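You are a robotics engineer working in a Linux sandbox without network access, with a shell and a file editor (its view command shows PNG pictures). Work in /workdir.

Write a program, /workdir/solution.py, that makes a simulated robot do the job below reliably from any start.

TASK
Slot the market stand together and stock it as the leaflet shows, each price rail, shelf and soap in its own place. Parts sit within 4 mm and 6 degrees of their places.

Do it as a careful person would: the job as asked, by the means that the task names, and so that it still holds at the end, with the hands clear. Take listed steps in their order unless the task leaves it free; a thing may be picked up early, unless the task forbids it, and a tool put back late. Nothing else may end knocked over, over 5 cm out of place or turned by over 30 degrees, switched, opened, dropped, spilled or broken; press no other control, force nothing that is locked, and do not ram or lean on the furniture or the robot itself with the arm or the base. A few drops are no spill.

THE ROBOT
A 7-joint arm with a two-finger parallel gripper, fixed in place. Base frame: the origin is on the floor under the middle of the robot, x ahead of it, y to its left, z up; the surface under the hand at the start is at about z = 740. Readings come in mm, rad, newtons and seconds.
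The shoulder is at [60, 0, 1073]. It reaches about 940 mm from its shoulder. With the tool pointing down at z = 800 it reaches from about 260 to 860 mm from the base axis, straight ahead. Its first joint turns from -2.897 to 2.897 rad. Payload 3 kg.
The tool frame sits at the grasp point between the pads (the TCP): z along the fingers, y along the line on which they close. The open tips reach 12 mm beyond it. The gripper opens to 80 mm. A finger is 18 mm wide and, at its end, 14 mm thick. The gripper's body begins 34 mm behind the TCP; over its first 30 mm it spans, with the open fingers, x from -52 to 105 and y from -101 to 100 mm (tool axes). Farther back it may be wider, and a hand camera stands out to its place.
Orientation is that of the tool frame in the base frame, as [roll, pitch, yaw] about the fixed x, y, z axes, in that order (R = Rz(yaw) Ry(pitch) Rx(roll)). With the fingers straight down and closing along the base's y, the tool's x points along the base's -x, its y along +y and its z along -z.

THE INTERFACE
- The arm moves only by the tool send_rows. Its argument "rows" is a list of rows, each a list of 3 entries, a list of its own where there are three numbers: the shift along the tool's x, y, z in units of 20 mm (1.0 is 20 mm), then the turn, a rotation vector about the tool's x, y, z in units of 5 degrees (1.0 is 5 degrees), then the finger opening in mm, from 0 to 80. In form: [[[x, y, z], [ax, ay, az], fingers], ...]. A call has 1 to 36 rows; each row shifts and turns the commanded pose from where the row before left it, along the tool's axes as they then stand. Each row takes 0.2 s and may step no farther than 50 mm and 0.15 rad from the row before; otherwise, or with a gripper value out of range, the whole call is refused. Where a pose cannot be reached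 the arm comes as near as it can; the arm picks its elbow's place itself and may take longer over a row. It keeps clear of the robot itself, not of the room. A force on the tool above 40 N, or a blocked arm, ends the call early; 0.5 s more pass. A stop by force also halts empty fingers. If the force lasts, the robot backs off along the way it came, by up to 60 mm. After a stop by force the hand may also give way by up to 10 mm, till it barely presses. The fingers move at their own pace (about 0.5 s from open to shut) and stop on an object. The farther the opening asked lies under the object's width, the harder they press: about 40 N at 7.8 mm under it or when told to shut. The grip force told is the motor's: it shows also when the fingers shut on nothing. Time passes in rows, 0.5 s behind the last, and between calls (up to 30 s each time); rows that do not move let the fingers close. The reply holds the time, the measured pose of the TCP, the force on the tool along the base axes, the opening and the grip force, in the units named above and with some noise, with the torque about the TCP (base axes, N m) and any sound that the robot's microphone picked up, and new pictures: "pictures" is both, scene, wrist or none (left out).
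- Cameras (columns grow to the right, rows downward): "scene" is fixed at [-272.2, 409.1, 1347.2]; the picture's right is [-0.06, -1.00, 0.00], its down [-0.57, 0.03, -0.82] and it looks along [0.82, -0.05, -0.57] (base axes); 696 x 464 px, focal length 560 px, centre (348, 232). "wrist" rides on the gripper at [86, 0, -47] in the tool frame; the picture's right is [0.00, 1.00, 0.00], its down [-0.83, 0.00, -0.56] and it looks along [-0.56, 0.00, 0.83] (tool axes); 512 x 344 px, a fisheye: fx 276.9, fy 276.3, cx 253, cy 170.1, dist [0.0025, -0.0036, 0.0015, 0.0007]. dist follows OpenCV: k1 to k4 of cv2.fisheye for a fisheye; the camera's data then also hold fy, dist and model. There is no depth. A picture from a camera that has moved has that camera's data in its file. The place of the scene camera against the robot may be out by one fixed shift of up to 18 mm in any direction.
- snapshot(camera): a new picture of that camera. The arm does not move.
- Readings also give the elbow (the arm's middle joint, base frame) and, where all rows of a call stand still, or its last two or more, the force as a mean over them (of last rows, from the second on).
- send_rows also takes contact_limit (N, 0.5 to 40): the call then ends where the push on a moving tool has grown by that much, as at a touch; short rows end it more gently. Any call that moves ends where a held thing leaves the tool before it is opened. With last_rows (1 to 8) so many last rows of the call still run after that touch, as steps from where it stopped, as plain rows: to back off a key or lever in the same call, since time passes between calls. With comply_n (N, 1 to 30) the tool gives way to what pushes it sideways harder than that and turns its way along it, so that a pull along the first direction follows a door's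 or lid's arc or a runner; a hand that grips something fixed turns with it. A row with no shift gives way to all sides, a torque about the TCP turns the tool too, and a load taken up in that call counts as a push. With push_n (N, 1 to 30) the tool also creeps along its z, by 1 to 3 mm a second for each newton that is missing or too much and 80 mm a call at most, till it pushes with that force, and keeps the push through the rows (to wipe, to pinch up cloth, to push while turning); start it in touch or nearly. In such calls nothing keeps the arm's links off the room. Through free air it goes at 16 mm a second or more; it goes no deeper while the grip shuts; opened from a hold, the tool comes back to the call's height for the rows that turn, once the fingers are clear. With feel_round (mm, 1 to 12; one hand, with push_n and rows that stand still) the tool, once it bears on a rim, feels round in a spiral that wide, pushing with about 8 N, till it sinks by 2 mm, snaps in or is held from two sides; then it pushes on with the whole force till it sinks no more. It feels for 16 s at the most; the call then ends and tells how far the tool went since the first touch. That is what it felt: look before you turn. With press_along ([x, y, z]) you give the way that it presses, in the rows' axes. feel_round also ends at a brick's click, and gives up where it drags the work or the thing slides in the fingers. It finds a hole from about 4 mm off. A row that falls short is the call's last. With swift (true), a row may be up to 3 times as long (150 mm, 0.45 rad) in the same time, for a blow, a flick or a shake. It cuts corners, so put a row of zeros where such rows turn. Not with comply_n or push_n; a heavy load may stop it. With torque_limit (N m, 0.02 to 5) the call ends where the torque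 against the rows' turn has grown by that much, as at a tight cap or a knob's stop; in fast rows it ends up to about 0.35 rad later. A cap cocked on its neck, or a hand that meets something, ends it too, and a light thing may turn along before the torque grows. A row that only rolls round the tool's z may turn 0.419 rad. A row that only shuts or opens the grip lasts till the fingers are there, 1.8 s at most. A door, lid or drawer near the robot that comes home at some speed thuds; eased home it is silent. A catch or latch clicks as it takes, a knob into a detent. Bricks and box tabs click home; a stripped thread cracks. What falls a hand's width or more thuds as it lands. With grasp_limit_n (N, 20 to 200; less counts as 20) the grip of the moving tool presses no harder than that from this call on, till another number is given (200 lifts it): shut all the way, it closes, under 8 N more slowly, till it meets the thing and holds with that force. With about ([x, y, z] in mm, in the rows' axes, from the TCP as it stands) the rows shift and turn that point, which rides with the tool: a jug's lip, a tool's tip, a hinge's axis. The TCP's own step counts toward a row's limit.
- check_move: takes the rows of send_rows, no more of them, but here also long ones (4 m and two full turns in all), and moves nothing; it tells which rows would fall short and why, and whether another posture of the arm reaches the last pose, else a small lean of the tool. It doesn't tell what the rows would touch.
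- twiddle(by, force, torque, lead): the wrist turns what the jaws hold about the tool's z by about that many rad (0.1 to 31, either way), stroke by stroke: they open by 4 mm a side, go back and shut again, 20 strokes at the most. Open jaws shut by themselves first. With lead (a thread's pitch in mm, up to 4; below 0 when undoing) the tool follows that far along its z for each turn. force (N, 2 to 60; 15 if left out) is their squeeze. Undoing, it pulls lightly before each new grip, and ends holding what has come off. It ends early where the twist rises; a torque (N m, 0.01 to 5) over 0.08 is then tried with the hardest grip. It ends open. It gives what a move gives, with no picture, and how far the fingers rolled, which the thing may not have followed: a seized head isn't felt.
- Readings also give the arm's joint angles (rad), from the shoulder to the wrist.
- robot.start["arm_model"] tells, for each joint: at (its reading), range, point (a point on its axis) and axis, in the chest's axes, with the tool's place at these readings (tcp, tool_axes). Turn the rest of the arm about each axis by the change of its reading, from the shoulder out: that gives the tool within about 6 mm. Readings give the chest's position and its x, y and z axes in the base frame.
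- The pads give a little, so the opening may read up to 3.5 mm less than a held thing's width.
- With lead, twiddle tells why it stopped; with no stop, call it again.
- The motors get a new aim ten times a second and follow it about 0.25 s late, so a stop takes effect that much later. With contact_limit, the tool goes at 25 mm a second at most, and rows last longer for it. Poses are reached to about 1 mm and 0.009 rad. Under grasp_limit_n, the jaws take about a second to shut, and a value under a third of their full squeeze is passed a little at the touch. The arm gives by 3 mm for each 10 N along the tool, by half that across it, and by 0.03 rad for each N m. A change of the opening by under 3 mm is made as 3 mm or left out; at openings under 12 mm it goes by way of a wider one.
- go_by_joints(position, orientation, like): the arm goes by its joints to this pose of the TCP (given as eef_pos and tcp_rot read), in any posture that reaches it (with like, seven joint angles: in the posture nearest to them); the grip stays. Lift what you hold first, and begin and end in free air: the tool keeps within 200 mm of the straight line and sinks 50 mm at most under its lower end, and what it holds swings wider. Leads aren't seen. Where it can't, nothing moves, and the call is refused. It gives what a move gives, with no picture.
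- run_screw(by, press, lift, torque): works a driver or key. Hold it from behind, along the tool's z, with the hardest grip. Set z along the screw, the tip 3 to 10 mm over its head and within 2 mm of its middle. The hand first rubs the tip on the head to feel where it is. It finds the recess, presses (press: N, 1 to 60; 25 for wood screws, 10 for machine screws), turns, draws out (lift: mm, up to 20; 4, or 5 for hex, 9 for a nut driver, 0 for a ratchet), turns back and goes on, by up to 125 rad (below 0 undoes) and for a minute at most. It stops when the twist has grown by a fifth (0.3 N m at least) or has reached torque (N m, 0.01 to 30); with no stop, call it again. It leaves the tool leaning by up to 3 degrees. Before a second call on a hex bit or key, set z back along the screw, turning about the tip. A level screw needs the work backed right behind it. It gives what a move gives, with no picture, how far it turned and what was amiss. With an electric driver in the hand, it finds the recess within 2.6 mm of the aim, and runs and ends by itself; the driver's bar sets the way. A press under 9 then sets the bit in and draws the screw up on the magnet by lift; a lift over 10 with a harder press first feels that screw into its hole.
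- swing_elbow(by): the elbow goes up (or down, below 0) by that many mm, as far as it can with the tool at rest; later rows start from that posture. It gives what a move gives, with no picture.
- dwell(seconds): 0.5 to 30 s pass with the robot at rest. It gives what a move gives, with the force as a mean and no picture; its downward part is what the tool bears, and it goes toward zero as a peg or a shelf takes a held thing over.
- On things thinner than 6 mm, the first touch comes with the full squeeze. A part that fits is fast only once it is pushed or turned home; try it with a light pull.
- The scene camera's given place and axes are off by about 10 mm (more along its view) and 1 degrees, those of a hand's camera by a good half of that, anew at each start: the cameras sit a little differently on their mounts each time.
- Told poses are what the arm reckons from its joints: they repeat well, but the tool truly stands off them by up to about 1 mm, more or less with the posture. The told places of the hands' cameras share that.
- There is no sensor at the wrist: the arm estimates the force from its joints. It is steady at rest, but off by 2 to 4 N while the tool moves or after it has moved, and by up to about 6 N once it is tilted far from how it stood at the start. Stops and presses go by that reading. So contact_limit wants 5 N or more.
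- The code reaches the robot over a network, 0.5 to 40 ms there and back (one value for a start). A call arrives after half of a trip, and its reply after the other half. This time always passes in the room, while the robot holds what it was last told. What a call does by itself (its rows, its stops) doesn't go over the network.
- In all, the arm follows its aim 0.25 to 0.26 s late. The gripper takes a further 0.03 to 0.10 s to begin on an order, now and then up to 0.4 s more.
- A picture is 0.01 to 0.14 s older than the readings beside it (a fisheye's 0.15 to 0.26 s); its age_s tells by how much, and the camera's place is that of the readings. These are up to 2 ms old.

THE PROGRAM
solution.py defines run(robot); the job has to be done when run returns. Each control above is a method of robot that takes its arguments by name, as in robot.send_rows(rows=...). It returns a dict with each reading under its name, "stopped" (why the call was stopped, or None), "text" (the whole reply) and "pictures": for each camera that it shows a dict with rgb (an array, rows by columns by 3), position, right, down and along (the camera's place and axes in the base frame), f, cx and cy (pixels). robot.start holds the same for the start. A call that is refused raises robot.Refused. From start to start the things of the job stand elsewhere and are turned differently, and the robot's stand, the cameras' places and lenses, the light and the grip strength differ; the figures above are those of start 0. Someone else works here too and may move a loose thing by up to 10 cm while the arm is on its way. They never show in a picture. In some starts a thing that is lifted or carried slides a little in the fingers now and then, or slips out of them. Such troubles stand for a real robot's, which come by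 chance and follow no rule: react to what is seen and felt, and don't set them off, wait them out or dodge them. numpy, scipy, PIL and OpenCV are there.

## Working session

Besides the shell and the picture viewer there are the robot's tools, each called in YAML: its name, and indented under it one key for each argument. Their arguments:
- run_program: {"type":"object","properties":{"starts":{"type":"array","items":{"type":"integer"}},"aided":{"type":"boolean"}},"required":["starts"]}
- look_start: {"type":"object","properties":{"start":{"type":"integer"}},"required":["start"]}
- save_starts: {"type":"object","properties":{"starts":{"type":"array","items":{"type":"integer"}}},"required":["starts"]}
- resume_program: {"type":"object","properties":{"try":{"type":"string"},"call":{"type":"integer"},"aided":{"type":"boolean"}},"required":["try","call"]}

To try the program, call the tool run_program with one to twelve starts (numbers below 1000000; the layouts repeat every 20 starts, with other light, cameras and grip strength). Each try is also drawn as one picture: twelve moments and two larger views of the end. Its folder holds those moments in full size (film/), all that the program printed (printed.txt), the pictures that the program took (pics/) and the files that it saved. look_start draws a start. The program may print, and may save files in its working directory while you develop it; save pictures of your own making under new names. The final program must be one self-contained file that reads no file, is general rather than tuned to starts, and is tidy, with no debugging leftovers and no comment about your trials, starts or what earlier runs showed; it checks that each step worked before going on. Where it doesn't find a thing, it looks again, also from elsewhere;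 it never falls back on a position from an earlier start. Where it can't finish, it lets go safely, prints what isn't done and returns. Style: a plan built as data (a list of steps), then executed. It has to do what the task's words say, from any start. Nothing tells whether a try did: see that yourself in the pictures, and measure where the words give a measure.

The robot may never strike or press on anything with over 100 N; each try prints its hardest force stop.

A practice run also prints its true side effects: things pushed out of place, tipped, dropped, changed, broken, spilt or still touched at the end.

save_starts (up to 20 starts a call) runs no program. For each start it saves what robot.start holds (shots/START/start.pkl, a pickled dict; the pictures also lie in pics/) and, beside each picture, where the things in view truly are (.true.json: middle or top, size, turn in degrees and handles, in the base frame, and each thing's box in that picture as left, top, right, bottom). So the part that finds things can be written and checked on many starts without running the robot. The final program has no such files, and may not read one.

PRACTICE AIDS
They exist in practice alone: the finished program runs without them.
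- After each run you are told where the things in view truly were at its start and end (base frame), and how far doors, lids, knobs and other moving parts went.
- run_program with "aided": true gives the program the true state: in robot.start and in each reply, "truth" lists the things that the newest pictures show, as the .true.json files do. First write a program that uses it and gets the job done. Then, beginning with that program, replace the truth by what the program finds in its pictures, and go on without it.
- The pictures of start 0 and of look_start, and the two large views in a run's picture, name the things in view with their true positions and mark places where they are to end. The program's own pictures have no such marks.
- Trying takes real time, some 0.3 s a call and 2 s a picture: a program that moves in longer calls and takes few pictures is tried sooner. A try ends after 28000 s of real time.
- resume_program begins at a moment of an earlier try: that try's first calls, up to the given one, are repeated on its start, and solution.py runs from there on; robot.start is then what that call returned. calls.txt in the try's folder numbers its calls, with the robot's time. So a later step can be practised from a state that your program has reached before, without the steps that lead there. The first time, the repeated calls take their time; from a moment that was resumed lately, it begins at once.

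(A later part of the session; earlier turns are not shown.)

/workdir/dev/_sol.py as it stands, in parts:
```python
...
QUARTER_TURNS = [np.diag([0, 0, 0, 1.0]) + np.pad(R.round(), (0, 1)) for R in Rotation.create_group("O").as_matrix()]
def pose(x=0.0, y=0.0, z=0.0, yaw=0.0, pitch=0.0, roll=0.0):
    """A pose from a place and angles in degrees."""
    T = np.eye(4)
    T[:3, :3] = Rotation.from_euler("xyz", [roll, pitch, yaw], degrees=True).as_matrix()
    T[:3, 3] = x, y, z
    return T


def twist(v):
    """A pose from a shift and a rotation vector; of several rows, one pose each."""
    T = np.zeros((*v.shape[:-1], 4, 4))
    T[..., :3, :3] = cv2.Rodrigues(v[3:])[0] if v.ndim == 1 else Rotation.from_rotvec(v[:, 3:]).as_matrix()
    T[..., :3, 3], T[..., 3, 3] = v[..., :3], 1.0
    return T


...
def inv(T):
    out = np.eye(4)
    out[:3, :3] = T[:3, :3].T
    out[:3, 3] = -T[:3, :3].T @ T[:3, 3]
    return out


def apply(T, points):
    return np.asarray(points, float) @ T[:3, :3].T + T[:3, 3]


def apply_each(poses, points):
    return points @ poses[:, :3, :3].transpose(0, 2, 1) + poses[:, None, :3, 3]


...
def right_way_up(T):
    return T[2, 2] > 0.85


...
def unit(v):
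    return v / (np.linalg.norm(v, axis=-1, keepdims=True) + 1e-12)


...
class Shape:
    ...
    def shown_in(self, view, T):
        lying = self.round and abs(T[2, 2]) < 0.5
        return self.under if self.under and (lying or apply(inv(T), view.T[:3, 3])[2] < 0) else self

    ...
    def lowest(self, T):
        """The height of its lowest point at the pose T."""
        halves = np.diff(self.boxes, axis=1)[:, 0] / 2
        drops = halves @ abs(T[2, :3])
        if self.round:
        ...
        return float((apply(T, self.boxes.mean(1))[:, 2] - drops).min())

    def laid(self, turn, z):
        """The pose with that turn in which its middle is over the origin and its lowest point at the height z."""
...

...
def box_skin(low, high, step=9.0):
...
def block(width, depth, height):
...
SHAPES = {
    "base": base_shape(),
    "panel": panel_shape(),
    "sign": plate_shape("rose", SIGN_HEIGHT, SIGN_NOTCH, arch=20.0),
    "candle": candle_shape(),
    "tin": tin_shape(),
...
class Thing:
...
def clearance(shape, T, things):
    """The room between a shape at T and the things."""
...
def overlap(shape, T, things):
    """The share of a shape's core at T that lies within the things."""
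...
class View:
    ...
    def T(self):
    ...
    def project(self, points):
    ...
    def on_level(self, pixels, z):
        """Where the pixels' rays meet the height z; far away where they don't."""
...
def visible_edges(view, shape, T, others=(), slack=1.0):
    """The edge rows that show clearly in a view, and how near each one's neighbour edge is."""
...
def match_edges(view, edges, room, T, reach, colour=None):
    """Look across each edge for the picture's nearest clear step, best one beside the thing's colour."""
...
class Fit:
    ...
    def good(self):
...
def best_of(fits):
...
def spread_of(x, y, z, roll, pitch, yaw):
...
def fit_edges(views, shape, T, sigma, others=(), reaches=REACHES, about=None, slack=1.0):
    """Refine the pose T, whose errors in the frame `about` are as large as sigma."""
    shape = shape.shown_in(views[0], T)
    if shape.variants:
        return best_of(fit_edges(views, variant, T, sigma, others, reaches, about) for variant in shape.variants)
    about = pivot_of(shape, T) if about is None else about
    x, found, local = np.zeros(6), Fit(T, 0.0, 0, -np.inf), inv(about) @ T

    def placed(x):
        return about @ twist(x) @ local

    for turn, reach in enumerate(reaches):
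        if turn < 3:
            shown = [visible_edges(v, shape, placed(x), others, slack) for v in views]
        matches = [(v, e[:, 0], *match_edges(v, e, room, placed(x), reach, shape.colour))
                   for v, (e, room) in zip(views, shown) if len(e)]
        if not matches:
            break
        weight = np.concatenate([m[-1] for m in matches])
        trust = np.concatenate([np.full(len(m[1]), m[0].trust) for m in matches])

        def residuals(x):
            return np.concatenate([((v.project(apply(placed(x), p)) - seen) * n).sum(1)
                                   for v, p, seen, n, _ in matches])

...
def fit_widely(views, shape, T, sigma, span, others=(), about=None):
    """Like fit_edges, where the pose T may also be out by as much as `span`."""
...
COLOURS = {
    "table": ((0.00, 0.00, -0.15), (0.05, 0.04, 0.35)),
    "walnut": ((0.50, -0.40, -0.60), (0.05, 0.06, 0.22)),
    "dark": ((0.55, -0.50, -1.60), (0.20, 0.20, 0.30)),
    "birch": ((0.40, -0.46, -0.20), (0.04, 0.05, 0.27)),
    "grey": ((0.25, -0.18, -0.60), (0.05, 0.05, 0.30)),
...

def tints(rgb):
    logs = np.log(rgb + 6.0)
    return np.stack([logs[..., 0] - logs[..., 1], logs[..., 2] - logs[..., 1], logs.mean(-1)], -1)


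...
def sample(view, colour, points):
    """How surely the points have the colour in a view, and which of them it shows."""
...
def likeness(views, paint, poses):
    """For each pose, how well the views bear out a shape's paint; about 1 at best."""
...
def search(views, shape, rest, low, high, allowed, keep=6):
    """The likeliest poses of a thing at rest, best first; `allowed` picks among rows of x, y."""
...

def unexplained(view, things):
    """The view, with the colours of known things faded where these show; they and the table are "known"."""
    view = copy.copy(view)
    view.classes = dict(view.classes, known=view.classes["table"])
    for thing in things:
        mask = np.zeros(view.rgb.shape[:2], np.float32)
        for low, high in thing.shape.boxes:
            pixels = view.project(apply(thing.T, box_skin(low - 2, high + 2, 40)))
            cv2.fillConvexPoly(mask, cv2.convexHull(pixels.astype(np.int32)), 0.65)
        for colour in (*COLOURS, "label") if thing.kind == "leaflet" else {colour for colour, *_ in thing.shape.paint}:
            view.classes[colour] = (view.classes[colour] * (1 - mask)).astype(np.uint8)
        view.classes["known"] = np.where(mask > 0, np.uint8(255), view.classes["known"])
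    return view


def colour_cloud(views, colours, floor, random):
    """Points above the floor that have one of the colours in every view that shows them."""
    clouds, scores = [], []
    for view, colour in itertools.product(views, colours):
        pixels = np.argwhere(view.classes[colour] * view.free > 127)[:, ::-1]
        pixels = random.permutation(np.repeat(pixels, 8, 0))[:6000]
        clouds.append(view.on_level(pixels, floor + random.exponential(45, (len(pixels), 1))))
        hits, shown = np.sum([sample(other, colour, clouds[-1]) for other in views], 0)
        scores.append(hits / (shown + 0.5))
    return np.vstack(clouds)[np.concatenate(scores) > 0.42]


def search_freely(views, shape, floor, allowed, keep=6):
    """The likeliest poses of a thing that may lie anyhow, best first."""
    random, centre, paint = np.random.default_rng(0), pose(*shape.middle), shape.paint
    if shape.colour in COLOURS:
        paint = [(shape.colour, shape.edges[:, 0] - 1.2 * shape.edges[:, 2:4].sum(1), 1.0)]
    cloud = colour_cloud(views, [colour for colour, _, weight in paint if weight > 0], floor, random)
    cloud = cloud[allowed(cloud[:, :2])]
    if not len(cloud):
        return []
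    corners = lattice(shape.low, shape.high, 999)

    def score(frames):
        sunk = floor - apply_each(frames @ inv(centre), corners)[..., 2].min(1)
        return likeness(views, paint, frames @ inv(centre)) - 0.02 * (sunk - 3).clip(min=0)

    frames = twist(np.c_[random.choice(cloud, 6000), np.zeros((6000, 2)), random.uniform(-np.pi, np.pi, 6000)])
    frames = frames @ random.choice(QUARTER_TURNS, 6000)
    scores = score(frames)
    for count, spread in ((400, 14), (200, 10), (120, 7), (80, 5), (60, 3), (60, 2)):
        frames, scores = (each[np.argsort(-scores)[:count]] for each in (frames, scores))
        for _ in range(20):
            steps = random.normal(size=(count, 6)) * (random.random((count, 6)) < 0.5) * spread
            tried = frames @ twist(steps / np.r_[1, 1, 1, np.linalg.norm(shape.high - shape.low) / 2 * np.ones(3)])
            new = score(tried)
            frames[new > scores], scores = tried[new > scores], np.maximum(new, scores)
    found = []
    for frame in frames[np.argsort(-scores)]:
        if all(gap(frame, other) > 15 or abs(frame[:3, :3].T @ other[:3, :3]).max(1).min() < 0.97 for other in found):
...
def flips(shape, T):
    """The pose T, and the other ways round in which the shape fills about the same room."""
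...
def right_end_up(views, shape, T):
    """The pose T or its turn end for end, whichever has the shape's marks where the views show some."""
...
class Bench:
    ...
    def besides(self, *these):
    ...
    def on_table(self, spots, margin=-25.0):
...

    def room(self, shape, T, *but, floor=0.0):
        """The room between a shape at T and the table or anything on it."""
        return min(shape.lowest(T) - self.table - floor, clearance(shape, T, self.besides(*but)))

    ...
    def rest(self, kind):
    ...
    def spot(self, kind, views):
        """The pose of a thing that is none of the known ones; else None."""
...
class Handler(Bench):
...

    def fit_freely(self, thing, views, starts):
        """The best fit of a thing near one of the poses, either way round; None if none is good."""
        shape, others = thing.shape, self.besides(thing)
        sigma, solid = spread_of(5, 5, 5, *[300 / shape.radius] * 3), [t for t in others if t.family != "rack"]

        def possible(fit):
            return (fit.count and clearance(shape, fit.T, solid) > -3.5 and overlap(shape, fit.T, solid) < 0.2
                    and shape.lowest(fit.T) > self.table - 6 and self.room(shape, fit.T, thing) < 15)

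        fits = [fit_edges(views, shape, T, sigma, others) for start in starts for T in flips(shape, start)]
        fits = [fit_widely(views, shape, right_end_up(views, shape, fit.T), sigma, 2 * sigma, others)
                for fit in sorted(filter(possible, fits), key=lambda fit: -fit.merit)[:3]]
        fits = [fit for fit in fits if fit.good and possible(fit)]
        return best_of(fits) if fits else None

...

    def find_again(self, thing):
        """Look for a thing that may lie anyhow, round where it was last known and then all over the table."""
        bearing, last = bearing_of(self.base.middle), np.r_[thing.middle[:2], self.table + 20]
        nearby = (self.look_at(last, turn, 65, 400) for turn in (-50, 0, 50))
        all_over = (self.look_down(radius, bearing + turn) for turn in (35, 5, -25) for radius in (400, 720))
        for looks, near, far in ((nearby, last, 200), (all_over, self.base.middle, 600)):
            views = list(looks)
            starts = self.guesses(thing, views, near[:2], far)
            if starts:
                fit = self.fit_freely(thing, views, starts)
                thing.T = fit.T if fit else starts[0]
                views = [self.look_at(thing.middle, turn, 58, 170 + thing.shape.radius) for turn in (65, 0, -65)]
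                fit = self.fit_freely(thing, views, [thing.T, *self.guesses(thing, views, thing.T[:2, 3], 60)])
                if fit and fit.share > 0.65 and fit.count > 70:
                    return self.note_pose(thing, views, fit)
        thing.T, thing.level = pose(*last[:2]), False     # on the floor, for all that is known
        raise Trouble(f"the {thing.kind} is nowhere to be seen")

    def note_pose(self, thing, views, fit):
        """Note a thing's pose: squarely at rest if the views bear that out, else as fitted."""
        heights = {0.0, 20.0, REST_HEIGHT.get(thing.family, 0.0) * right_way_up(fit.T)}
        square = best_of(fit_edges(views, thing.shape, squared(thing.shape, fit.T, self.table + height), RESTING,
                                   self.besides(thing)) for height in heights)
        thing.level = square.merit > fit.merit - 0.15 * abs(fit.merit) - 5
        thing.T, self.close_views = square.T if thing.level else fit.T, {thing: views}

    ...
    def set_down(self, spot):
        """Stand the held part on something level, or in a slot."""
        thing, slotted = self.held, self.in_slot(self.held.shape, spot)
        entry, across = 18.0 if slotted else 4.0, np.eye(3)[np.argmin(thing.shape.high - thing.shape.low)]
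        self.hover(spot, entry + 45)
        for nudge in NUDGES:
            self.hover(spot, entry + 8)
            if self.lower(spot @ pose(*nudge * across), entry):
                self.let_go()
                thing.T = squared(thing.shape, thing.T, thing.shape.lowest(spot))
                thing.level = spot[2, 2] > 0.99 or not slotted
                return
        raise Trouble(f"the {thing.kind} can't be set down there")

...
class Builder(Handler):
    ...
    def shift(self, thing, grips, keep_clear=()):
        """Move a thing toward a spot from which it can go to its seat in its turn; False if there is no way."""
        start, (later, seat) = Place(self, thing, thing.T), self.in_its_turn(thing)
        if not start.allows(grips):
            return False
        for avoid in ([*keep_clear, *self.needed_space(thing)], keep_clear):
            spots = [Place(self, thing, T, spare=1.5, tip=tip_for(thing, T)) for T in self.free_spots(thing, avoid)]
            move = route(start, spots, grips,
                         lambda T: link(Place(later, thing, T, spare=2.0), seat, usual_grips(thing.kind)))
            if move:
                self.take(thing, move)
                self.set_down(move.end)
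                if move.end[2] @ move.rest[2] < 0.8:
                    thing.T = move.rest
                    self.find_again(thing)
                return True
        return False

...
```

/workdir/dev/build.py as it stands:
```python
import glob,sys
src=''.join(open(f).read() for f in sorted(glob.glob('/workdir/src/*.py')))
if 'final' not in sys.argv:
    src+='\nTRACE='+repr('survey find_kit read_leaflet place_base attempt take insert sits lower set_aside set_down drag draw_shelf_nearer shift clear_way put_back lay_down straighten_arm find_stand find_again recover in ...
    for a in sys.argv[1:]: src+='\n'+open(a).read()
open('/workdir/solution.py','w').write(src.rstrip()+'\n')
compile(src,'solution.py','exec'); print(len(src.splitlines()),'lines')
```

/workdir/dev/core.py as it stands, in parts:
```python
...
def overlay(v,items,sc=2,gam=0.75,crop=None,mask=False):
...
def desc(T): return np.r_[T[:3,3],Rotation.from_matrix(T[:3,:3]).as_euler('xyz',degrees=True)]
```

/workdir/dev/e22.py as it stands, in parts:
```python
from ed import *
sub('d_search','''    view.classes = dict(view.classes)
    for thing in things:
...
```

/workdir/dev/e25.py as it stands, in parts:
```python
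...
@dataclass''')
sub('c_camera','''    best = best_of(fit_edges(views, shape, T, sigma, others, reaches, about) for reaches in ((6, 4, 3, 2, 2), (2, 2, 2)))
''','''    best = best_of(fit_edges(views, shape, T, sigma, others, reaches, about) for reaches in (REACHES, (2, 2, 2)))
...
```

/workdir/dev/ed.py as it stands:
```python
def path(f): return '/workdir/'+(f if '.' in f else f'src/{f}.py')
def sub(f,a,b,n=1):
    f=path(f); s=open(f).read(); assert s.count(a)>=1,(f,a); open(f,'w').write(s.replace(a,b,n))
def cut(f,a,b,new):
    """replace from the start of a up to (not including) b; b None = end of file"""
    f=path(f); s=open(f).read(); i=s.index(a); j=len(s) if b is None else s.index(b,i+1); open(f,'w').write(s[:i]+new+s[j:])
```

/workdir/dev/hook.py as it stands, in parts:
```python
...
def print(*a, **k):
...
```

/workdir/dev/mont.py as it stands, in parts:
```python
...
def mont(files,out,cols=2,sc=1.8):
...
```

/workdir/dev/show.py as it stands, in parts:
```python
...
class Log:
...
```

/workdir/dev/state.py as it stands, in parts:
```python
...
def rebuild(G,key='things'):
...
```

```bash
cd /workdir/dev; cat > e26.py <<'EOF'
from ed import *
# ---- search
cut('d_search','def unexplained(','def colour_cloud(','''def unexplained(view, things, on_table):
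    """The view with its colours faded where known things or the floor account for them.

    Where a known thing shows, it may hide any colour; it and the table make the class "known".
    """
    view, size = copy.copy(view), view.rgb.shape[:2]
    floor = ~on_table(view.on_level(np.indices(size).T[..., ::-1], things[0].T[2, 3])[..., :2], 3).T
    accounted, covered = {colour: floor & (colour in WOODS) for colour in view.classes}, np.zeros(size, bool)
    for thing in things:
        mask = np.zeros(size, np.uint8)
        for low, high in thing.shape.boxes:
            pixels = view.project(apply(thing.T, box_skin(low - 2, high + 2, 40)))
            cv2.fillConvexPoly(mask, cv2.convexHull(pixels.astype(np.int32)), 1)
        for colour in view.classes if thing.kind == "leaflet" else {colour for colour, *_ in thing.shape.paint}:
            accounted[colour] |= mask > 0
        covered |= (mask > 0) & (thing.shape.high[2] > 30)
        view.classes = dict(view.classes, known=np.where(mask, 255, view.classes.get("known", view.classes["table"])))
    for colour, mask in accounted.items():
        view.classes[colour] = np.maximum(view.classes[colour] * (1 - 0.65 * mask), 60 * covered).astype(np.uint8)
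    return view


def support(views, shape, poses):
    """For each pose, how well the views bear out a shape, each by the side of it that it shows."""
    if not (shape.under and shape.under.paint):
        outline = [(shape.colour, shape.edges[:, 0] - 1.2 * shape.edges[:, 2:4].sum(1), 1.0)]
        return likeness(views, outline if shape.colour in COLOURS else shape.paint, poses)
    scores, weights = np.zeros((2, len(poses)))
    for view in views:
        slant = (unit(view.T[:3, 3] - poses[:, :3, 3]) * poses[:, :3, 2]).sum(1)
        weight = abs(slant) * sample(view, "table", apply_each(poses, shape.edges[::40, 0]))[1].mean(-1)
        for side, facing in ((shape, slant > 0), (shape.under, slant < 0)):
            scores[facing] += weight[facing] * likeness([view], side.paint, poses[facing])
        weights += weight
    return scores / (weights + 0.15)


''')
sub('d_search','''

def tints(rgb):''','''WOODS = ("walnut", "dark", "birch")


def tints(rgb):''')
sub('d_search','''    random, centre, paint = np.random.default_rng(0), pose(*shape.middle), shape.paint
    if shape.colour in COLOURS:
        paint = [(shape.colour, shape.edges[:, 0] - 1.2 * shape.edges[:, 2:4].sum(1), 1.0)]
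    cloud = colour_cloud(views, [colour for colour, _, weight in paint if weight > 0], floor, random)
''','''    random, centre = np.random.default_rng(0), pose(*shape.middle)
    cloud = colour_cloud(views, [colour for colour, _, weight in shape.paint if weight > 0], floor, random)
''')
sub('d_search','return likeness(views, paint, frames @ inv(centre)) - 0.02','return support(views, shape, frames @ inv(centre)) - 0.02')
sub('d_search','''    frames = frames @ random.choice(QUARTER_TURNS, 6000)
''','''    frames = frames @ random.choice(QUARTER_TURNS, 6000)
    if shape.high[0] > 100:
        frames[::2] = spanning(*random.choice(cloud, (2, 3000)), random.uniform(-np.pi, np.pi, 3000))
''')
sub('d_search','''def search_freely(''','''def spanning(starts, ends, rolls):
    """Frames in the middle of pairs of points, with x along the line between them."""
    x, y, z = (ends - starts).T
    frames = twist(np.c_[(starts + ends) / 2, np.zeros_like(starts)])
    angles = np.c_[rolls, -np.arctan2(z, np.hypot(x, y)), np.arctan2(y, x)]
    frames[:, :3, :3] = Rotation.from_euler("xyz", angles).as_matrix()
    return frames


def search_freely(''')
# ---- each view by the side it shows
sub('c_camera','''    shape = shape.shown_in(views[0], T)
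    if shape.variants:
''','''    sides = [shape.shown_in(view, T) for view in views]
    if sides[0].variants:
''')
sub('c_camera','''            shown = [visible_edges(v, shape, placed(x), others, slack) for v in views]
        matches = [(v, e[:, 0], *match_edges(v, e, room, placed(x), reach, shape.colour))
                   for v, (e, room) in zip(views, shown) if len(e)]
''','''            shown = [visible_edges(v, side, placed(x), others, slack) for v, side in zip(views, sides)]
        matches = [(v, e[:, 0], *match_edges(v, e, room, placed(x), reach, side.colour))
                   for v, side, (e, room) in zip(views, sides, shown) if len(e)]
''')
cut('h_hand','    def fit_freely(','    def find_again(','''    def fit_freely(self, thing, views, near, far, starts=()):
        """The best fit of a thing that may lie anyhow, or level within `far` of a point; None if none is good."""
        shape, others = thing.shape, self.besides(thing)
        sigma, solid = spread_of(5, 5, 5, *[300 / shape.radius] * 3), [t for t in others if t.family != "rack"]
        faded = [unexplained(view, others, self.on_table) for view in views]

        def possible(fit):
            return (fit.count and clearance(shape, fit.T, solid) > -3.5 and overlap(shape, fit.T, solid) < 0.2
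                    and shape.lowest(fit.T) > self.table - 6 and self.room(shape, fit.T, thing) < 15
                    and (thing.kind == "tin" or support(faded, shape, fit.T[None])[0] > 0.4))

        starts = [*starts, *self.guesses(thing, faded, near - far, near + far)]
        fits = [fit_edges(views, shape, T, sigma, others) for start in starts for T in flips(shape, start)]
        fits = [fit_widely(views, shape, right_end_up(views, shape, fit.T), sigma, 2 * sigma, others)
                for fit in sorted(filter(possible, fits), key=lambda fit: -fit.merit)[:3]]
        fits = [fit for fit in fits if fit.good and possible(fit)]
        return best_of(fits) if fits else Fit(starts[0], 0.0, 0, -np.inf) if starts else None

    def guesses(self, thing, faded, *box):
        """Poses that a lost thing may have: lying anyhow, or level within a box."""
        shape, rests = thing.shape, [(thing.shape, self.rest(thing.kind))]
        found = search_freely(faded, shape, self.table, self.on_table)
        if thing.family == "shelf":
            rests = [(side, side.laid(pose(roll=roll), self.table + z))
                     for side, roll in ((shape, 0), (shape.under, 180)) for z in (0, 14, 26, 42, 64, 100)]
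        if thing.kind == "tin":
            blots = search(faded, SHAPES["blot"], pose(z=self.table), *box, lambda at: self.on_table(at, 5), 3)
            turns = [np.eye(4), *(pose(yaw=yaw, roll=90) for yaw in range(0, 180, 20))]
            found += [T @ shape.laid(turn, 0) for score, T in blots if score > 0.4 for turn in turns]
        return found + [T for side, rest in rests for _, T in search(faded, side, rest, *box, self.on_table, 3)]

''')
sub('h_hand','''The best fit of a thing that may lie anyhow, or level within `far` of a point; None if none is good."""''','''The best fit of a thing that may lie anyhow, most likely within `far` of a point; else a guess or None."""''')
sub('h_hand','''            views = list(looks)
            starts = self.guesses(thing, views, near[:2], far)
            if starts:
                fit = self.fit_freely(thing, views, starts)
                thing.T = fit.T if fit else starts[0]
''','''            fit = self.fit_freely(thing, list(looks), near[:2], far)
            if fit:
                thing.T = fit.T
''')
sub('h_hand','''                fit = self.fit_freely(thing, views, [thing.T, *self.guesses(thing, views, thing.T[:2, 3], 60)])
                if fit and fit.share > 0.65 and fit.count > 70:
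''','''                fit = self.fit_freely(thing, views, thing.T[:2, 3], 60, [thing.T])
                if fit.share > 0.65 and fit.count > 70:
''')
sub('h_hand','thing.level = square.merit > fit.merit - 0.15 * abs(fit.merit) - 5','thing.level = bool(square.merit > fit.merit - 0.15 * abs(fit.merit) - 5)')
sub('h_hand','thing.level = spot[2, 2] > 0.99 or not slotted','thing.level = bool(right_way_up(spot) or not slotted)')
sub('i_job','if move.end[2] @ move.rest[2] < 0.8:','if move.end[2, :3] @ move.rest[2, :3] < 0.8:')
EOF
python e26.py; cat > t60.py <<'EOF'
"""offline lost-thing search with the state at the time: t60.py [run:fit ...]"""
from state import *
import time
ims=[]
def at_fit(G,n):
    b=rebuild(G); f=G.L['fits'][n]
    b.things=[Thing(k,SHAPES[k] if k in SHAPES else block(*(bx[0,1]-bx[0,0])),T) for k,T,bx in f['others']]; b.base=b.things[0]
    th=Thing(f['name'],SHAPES[f['name']],f['T']); b.things.append(th)
    return b,th,[G.view(i) for i in f['views']],f
def test(run,n):
    G=Log(run); b,th,views,f=at_fit(G,n); t0=time.time()
    near=views[1].on_level(np.array([256.,172]),b.table+20)[:2]
    fit=b.fit_freely(th,views,near,200 if len(views)==3 else 600); t1=time.time()
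    print(run,n,th.kind,f['views'],'old',desc(f['T']).round(),end=' ')
    if fit:
        sup=support([unexplained(v,b.besides(th),b.on_table) for v in views],th.shape,fit.T[None])[0]
        print('new',desc(fit.T).round(),f'{fit.share:.2f}',fit.count,f'sup {sup:.2f}',end=' ')
        v=max(views,key=lambda v:len(visible_edges(v,th.shape.shown_in(v,fit.T),fit.T,b.besides(th))[0]))
        ims.append(overlay(v,[(th.shape.shown_in(v,fit.T),fit.T,b.besides(th))],sc=1))
    print(f' {t1-t0:.1f}s',flush=True)
SHELF='021_start59:58 021_start59:64 021_start59:72 021_start64:59 021_start64:79 021_start64:96 021_start64:105 017_start49:47 017_start53:55 017_start57:56 015_start47:58 014_start44:54 014_start46:47 015_start51:56'
if __name__=='__main__':
    for a in sys.argv[1:] or SHELF.split(): test(a.split(':')[0],int(a.split(':')[1]))
    mont(ims,'/workdir/v/show.png',min(4,len(ims)),1)
EOF
cat core.py | head; cd ..; python dev/build.py; cd dev; timeout 550 python t60.py
```

```text
import glob,sys,pickle,os
src=''.join(open(f).read() for f in sorted(glob.glob('/workdir/src/*.py')))
open('/workdir/dev/_sol.py','w').write(src)
sys.path.insert(0,'/workdir/dev')
from _sol import *
import _sol
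from mont import mont
np.set_printoptions(precision=2,suppress=True,linewidth=170)
def toolpose(r):
    T=np.eye(4); T[:3,:3]=Rotation.from_euler('xyz',r['tcp_rot']).as_matrix(); T[:3,3]=r['eef_pos']; return T
2340 linesTraceback (most recent call last):
  File "/workdir/dev/t60.py", line 23, in <module>
    for a in sys.argv[1:] or SHELF.split(): test(a.split(':')[0],int(a.split(':')[1]))
                                            ~~~~^^^^^^^^^^^^^^^^^^^^^^^^^^^^^^^^^^^^^^
  File "/workdir/dev/t60.py", line 13, in test
    fit=b.fit_freely(th,views,near,200 if len(views)==3 else 600); t1=time.time()
  File "/workdir/dev/_sol.py", line 1749, in fit_freely
    faded = [unexplained(view, others, self.on_table) for view in views]
             ~~~~~~~~~~~^^^^^^^^^^^^^^^^^^^^^^^^^^^^^
  File "/workdir/dev/_sol.py", line 908, in unexplained
    accounted[colour] |= mask > 0
    ~~~~~~~~~^^^^^^^^
KeyError: 'known'
```

```bash
cd /workdir/dev; cat > e27.py <<'EOF'
from ed import *
cut('d_search','def unexplained(','def support(','''def silhouette(view, thing):
    mask = np.zeros(view.rgb.shape[:2], np.uint8)
    for low, high in thing.shape.boxes:
        pixels = view.project(apply(thing.T, box_skin(low - 2, high + 2, 40)))
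        cv2.fillConvexPoly(mask, cv2.convexHull(pixels.astype(np.int32)), 1)
    return mask > 0


def unexplained(view, things, floor):
    """The view with its colours faded where known things or the mask `floor` account for them.

    A tall thing may hide any colour.  The things and the table make the class "known".
    """
    masks = {thing: silhouette(view, thing) for thing in things}
    hiding = np.any([mask & (thing.shape.high[2] > 30) for thing, mask in masks.items()], 0)
    classes = {"known": np.where(np.any([*masks.values()], 0), np.uint8(255), view.classes["table"])}
    for colour, likely in view.classes.items():
        alike = [mask for thing, mask in masks.items()
                 if thing.kind == "leaflet" or any(paint[0] == colour for paint in thing.shape.paint)]
        accounted = np.any([floor & (colour in WOODS), *alike], 0)
        classes[colour] = np.maximum(likely * (1 - 0.65 * accounted), 60 * hiding).astype(np.uint8)
    view = copy.copy(view)
    view.classes = classes
    return view


''')
sub('h_hand','unexplained(view, others, self.on_table)','unexplained(view, others, self.floor_in(view))')
sub('f_bench','''    def room(self, shape''','''    def floor_in(self, view):
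        """True in the pixels that look past the table."""
        pixels = np.moveaxis(np.indices(view.rgb.shape[:2])[::-1], 0, -1)
        return ~self.on_table(view.on_level(pixels, self.table)[..., :2], 0)

    def room(self, shape''')
sub('dev/t60.py','b.on_table) for v','b.floor_in(v)) for v')
EOF
python e27.py; timeout 570 python t60.py
```

```text
021_start59 58 soap shelf [61, 62, 63] old [509. 198. 803. 178. -23. 124.] new [561. 607. 823.   8. -44. 179.] 0.00 0 sup 0.43  9.6s
021_start59 64 soap shelf [67, 68, 69, 70, 71, 72] old [263. 712. 737.   3.  -1. 138.] new [ 559.  611.  822.    7.  -44. -177.] 0.00 0 sup 0.42  21.6s
021_start59 72 soap shelf [78, 79, 80] old [488. 479. 789.  -1.  -1. 139.] new [541. 622. 820.   1.  43.   4.] 0.00 0 sup 0.26  8.6s
021_start64 59 soap shelf [64, 65, 66] old [258. 564. 764. 178.  -0. 130.] new [258. 564. 764. 180.  -0. -50.] 1.00 308 sup 0.67  12.3s
021_start64 79 soap shelf [88, 89, 90] old [562.  93. 754.   1.   0. -51.] new [562.  93. 754.   0.   0. -51.] 0.89 843 sup 0.74  12.7s
021_start64 96 candle shelf [104, 105, 106] old [292. 177. 814. -82. -21. 131.] new [ 520.   66.  763. -177.    7.  -46.] 0.00 0 sup 0.40  8.3s
021_start64 105 candle shelf [113, 114, 115] old [ 517.   23.  757. -171.    2.  -57.] new [ 517.   23.  757. -169.    2.  -57.] 1.00 308 sup 0.72  11.8s
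017_start49 47 tin shelf [51, 52, 53] old [296. 580. 757.   1.   2. 134.] new [296. 580. 757.   1.   2. 134.] 0.99 1053 sup 0.78  12.7s
017_start53 55 soap shelf [58, 59, 60] old [386. 718. 754.   1.  -0. 136.] new [386. 718. 754.  -1.   0. -44.] 1.00 932 sup 0.86  13.1s
017_start57 56 soap shelf [59, 60, 61] old [261. 761. 754.   1.  -0. 136.] new [261. 761. 754.  -1.   0. -44.] 0.97 886 sup 0.89  15.4s
015_start47 58 soap shelf [61, 62, 63] old [412. 650. 760.   6.   9.  90.] new [412. 650. 760.   6.   9.  90.] 0.93 668 sup 0.69  12.4s
014_start44 54 tin shelf [59, 60, 61] old [259. 562. 759. -14.   0. -44.] new [259. 562. 759.  14.  -0. 136.] 0.91 985 sup 0.90  14.6s
014_start46 47 tin shelf [51, 52, 53] old [360. 526. 754.  -1.   0. -39.] new [360. 526. 754.   1.  -0. 141.] 1.00 1078 sup 0.89  13.2s
015_start51 56 soap shelf [60, 61, 62] old [363. 763. 755.  -2.  -0. -45.] new [363. 763. 755.   2.   0. 135.] 1.00 934 sup 0.82  13.3s
```

```bash
cd /workdir/dev; cat > t61.py <<'EOF'
from t60 import *
for a in sys.argv[1:]:
    run,n=a.split(':'); G=Log(run); b,th,views,f=at_fit(G,int(n)); others=b.besides(th); shape=th.shape
    faded=[unexplained(v,others,b.floor_in(v)) for v in views]; solid=[t for t in others if t.family!='rack']
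    st=search_freely(faded,shape,b.table,b.on_table); sigma=spread_of(5,5,5,*[300/shape.radius]*3); out=[]
    for T in st:
        print('start',desc(T).round(),support(faded,shape,T[None]).round(2))
        for U in flips(shape,T):
            for fit in (fit_edges(views,shape,U,sigma,others),)+((fit_widely(views,shape,U,sigma,2*sigma,others),) if T is st[0] else ()):
                print('    ',desc(fit.T).round(),f'{fit.share:.2f} n {fit.count} m {fit.merit:.0f} sup {support(faded,shape,fit.T[None])[0]:.2f} clr {clearance(shape,fit.T,solid):.1f} ov {overlap(shape,fit.T,solid):.2f} low {shape.lowest(fit.T)-b.table:.0f}'); out.append(fit)
    T=best_of(out[:4]).T
    for v,fv in zip(views[:3],faded):
        ims.append(overlay(v,[(shape.shown_in(v,T),T,others)],sc=1))
    for fv in faded[:3]: ims.append(np.dstack([fv.classes['dark'],fv.classes['birch'],fv.classes['walnut']]))
mont(ims,'/workdir/v/show.png',3,1)
EOF
python t61.py 021_start59:58 021_start64:96
```

```text
start [561. 607. 823.   8. -44. 179.] [0.43]
     [ 566.  603.  826. -168.  -43.  178.] 0.63 n 174 m -42 sup 0.08 clr -3.7 ov 0.00 low -3
     [ 565.  599.  833. -165.  -45. -176.] 0.71 n 199 m 18 sup 0.10 clr -0.9 ov 0.00 low 1
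     [561. 611. 823.  -0.  45.   3.] 0.95 n 569 m 498 sup 0.40 clr -1.3 ov 0.00 low 1
     [561. 611. 823.  -0.  45.   3.] 0.95 n 569 m 498 sup 0.40 clr -1.3 ov 0.00 low 1
start [ 522.  603.  864.   -9.  -51. -162.] [0.38]
     [ 528.  606.  870.  169.  -50. -160.] 0.53 n 182 m -103 sup 0.07 clr -0.5 ov 0.00 low 32
     [523. 607. 862.  12.  51.  19.] 0.55 n 343 m -3 sup 0.34 clr -0.1 ov 0.00 low 28
start [ 560.  592.  843.   -6.  -48. -172.] [0.37]
     [ 565.  594.  849.  170.  -48. -170.] 0.54 n 174 m -89 sup 0.06 clr -0.5 ov 0.00 low 13
     [561. 601. 836.   3.  49.  11.] 0.62 n 388 m 95 sup 0.38 clr 1.8 ov 0.00 low 7
start [ 527.  621.  839.  -14.  -53. -161.] [0.37]
     [ 539.  618.  835.  170.  -53. -165.] 0.55 n 168 m -58 sup 0.08 clr -4.1 ov 0.00 low -5
     [528. 620. 841.  11.  52.  17.] 0.56 n 320 m 17 sup 0.34 clr -3.9 ov 0.00 low 7
start [522. 592. 875.   6.  50.  25.] [0.34]
     [528. 589. 879. 175.  51.  19.] 0.45 n 164 m -117 sup 0.09 clr -0.9 ov 0.00 low 42
     [ 524.  591.  876.   -5.  -49. -157.] 0.49 n 327 m -88 sup 0.25 clr 2.1 ov 0.00 low 47
start [524. 631. 832. -12.  51.   2.] [0.33]
     [534. 628. 837. 163.  51.  -0.] 0.34 n 75 m -101 sup 0.09 clr -3.9 ov 0.06 low -2
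     [ 525.  628.  833.   11.  -51. -175.] 0.39 n 244 m -188 sup 0.31 clr -4.1 ov 0.08 low -1
start [ 520.   66.  763. -177.    7.  -46.] [0.4]
     [519.  66. 746.   1.  10. -47.] 0.76 n 79 m 42 sup 0.04 clr 30.0 ov 0.00 low -15
     [519.  66. 746.   1.  10. -47.] 0.76 n 79 m 42 sup 0.04 clr 30.0 ov 0.00 low -15
     [517.  64. 762. 178.  -8. 132.] 1.00 n 36 m 31 sup 0.35 clr 30.0 ov 0.00 low -3
     [517.  64. 762. 178.  -8. 132.] 1.00 n 36 m 31 sup 0.35 clr 30.0 ov 0.00 low -3
start [ 520.   63.  769. -161.    3.  -46.] [0.39]
     [521.  61. 758.  18.   4. -48.] 0.73 n 70 m 30 sup 0.06 clr 30.0 ov 0.00 low 3
     [520.  62. 769. 161.  -3. 133.] 0.81 n 13 m 9 sup 0.35 clr 30.0 ov 0.00 low 7
start [541.  55. 751. 179.   3. -44.] [0.38]
     [536.  51. 742.  -1.   4. -47.] 0.70 n 54 m 27 sup 0.04 clr 30.0 ov 0.00 low -7
     [ 538.   52.  751. -179.   -3.  135.] 1.00 n 22 m 15 sup 0.35 clr 30.0 ov 0.00 low -3
start [ 509.   80.  769. -177.    9.  -41.] [0.38]
     [505.  79. 755.   1.  12. -46.] 0.64 n 69 m 20 sup 0.07 clr 22.5 ov 0.00 low -10
     [505.  76. 767. 178. -11. 134.] 1.00 n 40 m 34 sup 0.38 clr 22.8 ov 0.00 low -3
start [ 496.   88.  775. -177.   12.  -46.] [0.37]
     [491.  90. 764.   3.  14. -45.] 0.72 n 81 m 37 sup 0.04 clr 10.8 ov 0.00 low -4
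     [493.  86. 774. 177. -12. 134.] 0.98 n 41 m 35 sup 0.35 clr 11.0 ov 0.00 low 1
start [472. 113. 784. 174.  17. -40.] [0.37]
     [468. 114. 776.  -7.  19. -43.] 0.68 n 80 m 28 sup 0.05 clr 16.4 ov 0.00 low -4
     [ 470.  112.  784. -173.  -18.  136.] 0.92 n 55 m 39 sup 0.29 clr 15.1 ov 0.00 low -3
```

View /workdir/v/show.png

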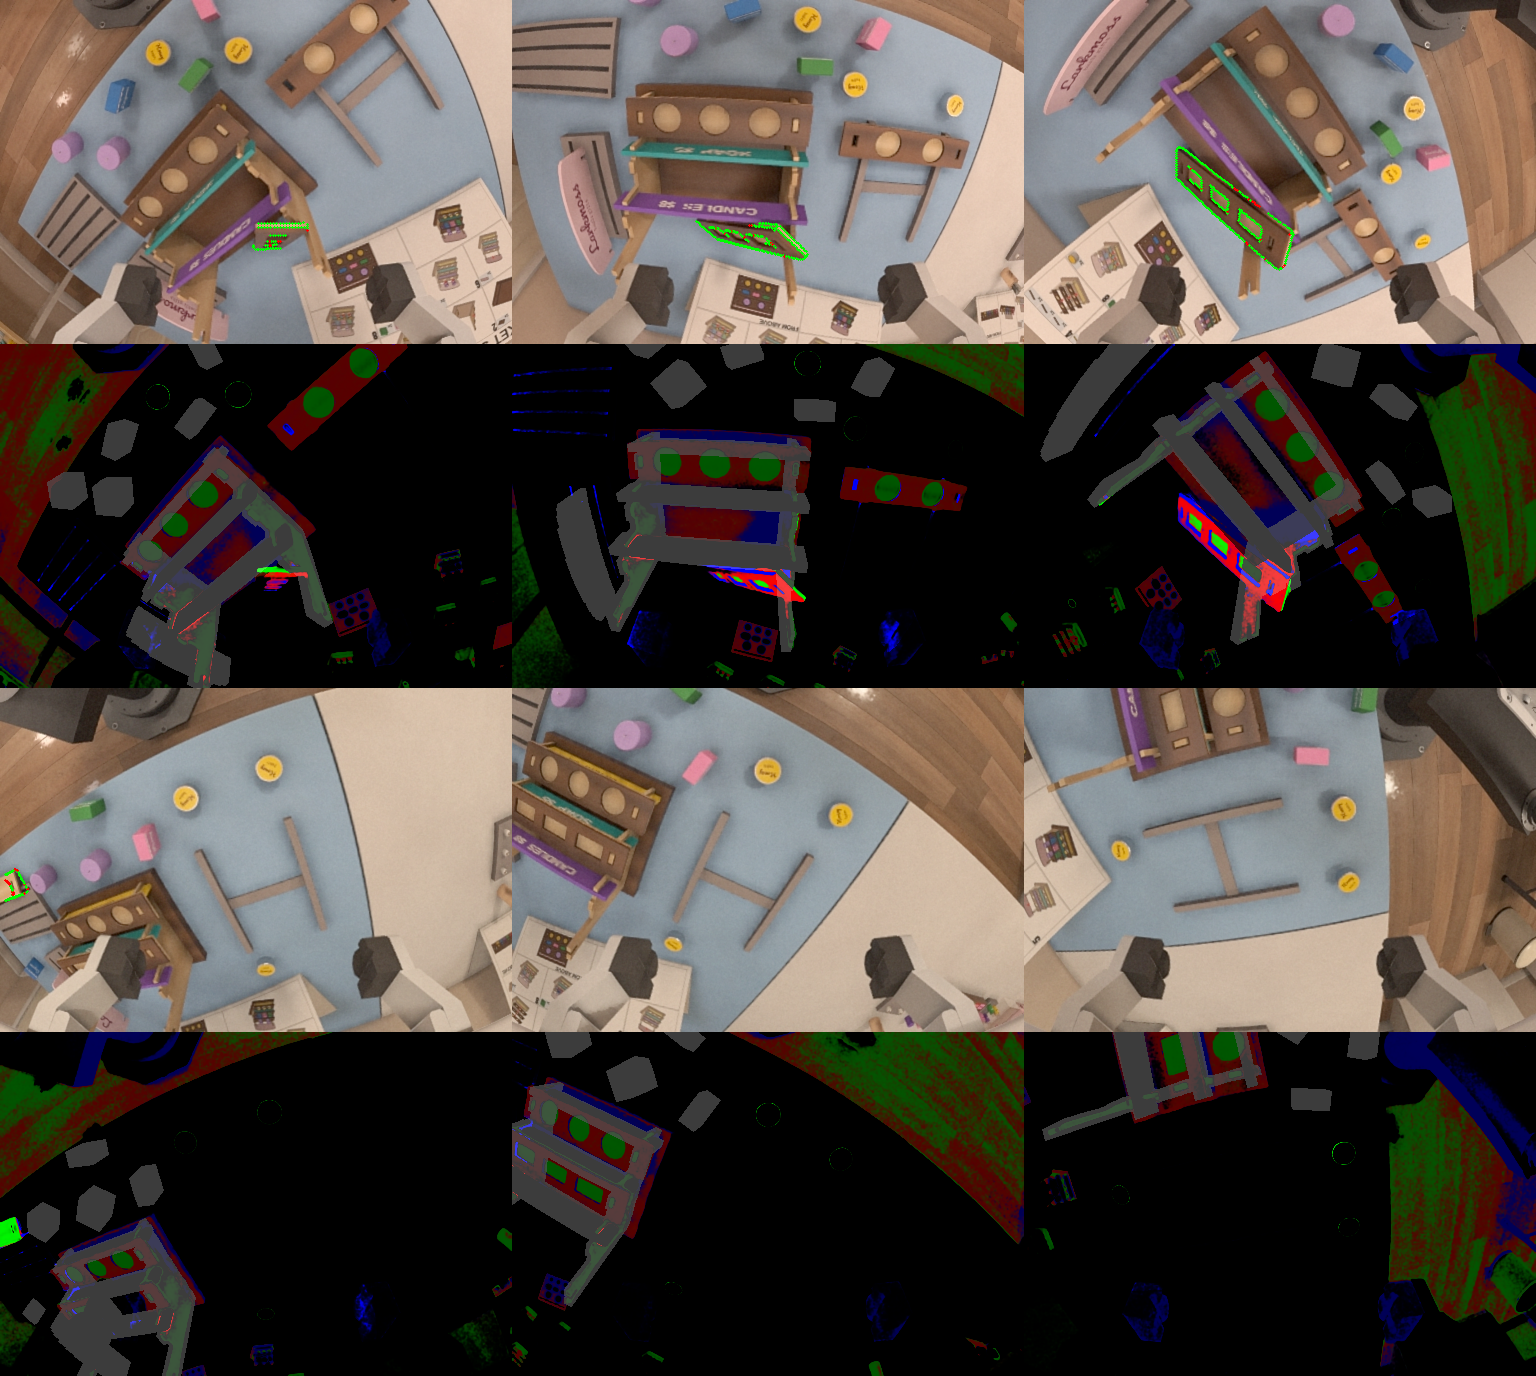

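```bash
cd /workdir/dev; python - <<'EOF'
from ed import *
sub('h_hand','fit.T[None])[0] > 0.4))','fit.T[None])[0] > 0.3))')
EOF
C=$(for f in $(grep -l "it has slipped" ../runs/01[4-9]*/trace.txt ../runs/02*/trace.txt); do r=$(basename $(dirname $f)); grep -A3 "it has slipped" $f | grep -v shelf | grep -o "fit#[0-9]* [a-z ]*\[v[0-9]*,v[0-9]*,v[0-9]*\]" | sed -E "s/fit#([0-9]*).*/$r:\1/"; done | tr '\n' ' '); echo $C; set -- $C; n=$#; (timeout 550 python t60.py ${@:1:n/2} 021_start59:58 > /tmp/a.txt 2>&1 &) ; timeout 550 python t60.py ${@:n/2+1} 021_start59:64 > /tmp/b.txt 2>&1; sleep 20; cat /tmp/a.txt /tmp/b.txt | sed -E 's/ +/ /g; s/\. / /g'
```

```text
014_start33:23 014_start38:94 014_start44:23 014_start45:3 014_start46:86 014_start52:109 014_start52:125 014_start52:141 015_start51:104 015_start53:103 017_start46:87 017_start46:111 017_start46:143 017_start46:159 017_start47:5 017_start52:103 017_start52:119 017_start52:135 017_start57:166 021_start67:21 021_start67:146
014_start33 23 tin rail [30, 31, 32] old [682 188 748 25 -0 -44.] new [673 179 744 -0 -0 -44.] 0.90 406 sup 0.71 4.1s
014_start38 94 candle [95, 96, 97] old [ 604 -255 785 -179 -1 -173.] new [ 604 -255 740 0 1 23.] 0.93 289 sup 0.94 11.3s
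014_start44 23 sign [30, 31, 32] old [620 161 742 47 0 132.] new [620 161 743 48 -0 132.] 0.95 461 sup 0.81 7.7s
014_start45 3 panel [10, 11, 12] old [911 440 864 99 -4 -58.] new [790 340 840 88 -19 -48.] 0.00 0 sup 0.46 11.1s
014_start46 86 candle [87, 88, 89] old [540 263 880 8 32 59.] new [ 651 413 808 -161 26 83.] 0.00 0 sup 0.41 3.8s
014_start52 109 pink soap [106, 107, 108] old [328 302 741 -0 0 84.] new [328 302 741 0 -0 -96.] 0.92 231 sup 0.80 3.8s
014_start52 125 blue soap [121, 122, 123] old [515 206 741 1 0 136.] new [515 206 741 1 0 136.] 0.91 269 sup 0.79 4.2s
014_start52 141 tin [136, 137, 138] old [ 496 322 770 -177 -5 -131.] new [134 376 762 179 1 8.] 0.84 209 sup 0.12 6.2s
015_start51 104 candle [106, 107, 108] old [438 295 761 90 2 -43.] new [438 295 761 -89 -79 135.] 0.93 256 sup 0.93 12.0s
015_start53 103 pink soap [100, 101, 102] old [ 312 401 788 -155 -26 27.] new [298 403 760 54 52 90.] 0.64 144 sup 0.49 4.0s
021_start59 58 soap shelf [61, 62, 63] old [509 198 803 178 -23 124.] new [561 611 823 -0 45 3.] 0.94 568 sup 0.40 12.7s
017_start46 87 candle [87, 88, 89] old [ 493 147 784 -1 -0 -157.] new [ 493 147 784 -1 -0 -136.] 0.84 263 sup 0.54 10.0s
017_start46 111 green soap [109, 110, 111] old [351 349 740 -1 -0 -12.] new [351 349 740 -1 -0 -12.] 0.93 252 sup 0.91 3.8s
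017_start46 143 tin [138, 139, 140] old [ 210 457 742 -6 2 -145.] new [211 456 742 6 0 1.] 0.86 225 sup 0.90 10.0s
017_start46 159 tin [155, 156, 157] old [ 386 398 763 -180 0 15.] new [386 398 741 -1 1 -3.] 0.99 167 sup 1.00 9.2s
017_start47 5 panel [12, 13, 14] old [737 394 745 -0 -0 -53.] new [737 394 745 -0 -0 -53.] 0.91 971 sup 0.56 10.5s
017_start52 103 pink soap [100, 101, 102] old [359 336 741 -0 -0 83.] new [359 336 741 0 0 -97.] 0.91 253 sup 0.75 3.8s
017_start52 119 blue soap [115, 116, 117] old [523 220 741 -1 -0 -45.] new [523 220 741 1 0 135.] 0.87 247 sup 0.85 4.0s
017_start52 135 tin [130, 131, 132] old [501 255 777 65 -11 142.] new [489 258 784 46 -49 174.] 0.81 91 sup 0.03 7.2s
017_start57 166 tin [137, 138, 139] old [212 566 741 7 2 -14.] new [212 566 741 7 -1 8.] 0.81 227 sup 0.95 8.6s
021_start67 21 sign [26, 27, 28] old [686 232 745 -0 -0 -46.] new [686 232 745 -0 -0 -46.] 0.98 496 sup 0.77 4.2s
021_start67 146 tin [139, 140, 141] old [317 523 741 2 6 -60.] new [317 523 741 6 1 4.] 0.86 230 sup 0.84 11.6s
021_start59 64 soap shelf [67, 68, 69, 70, 71, 72] old [263 712 737 3 -1 138.] new [561 611 822 -0 45 3.] 0.87 538 sup 0.40 23.1s
```

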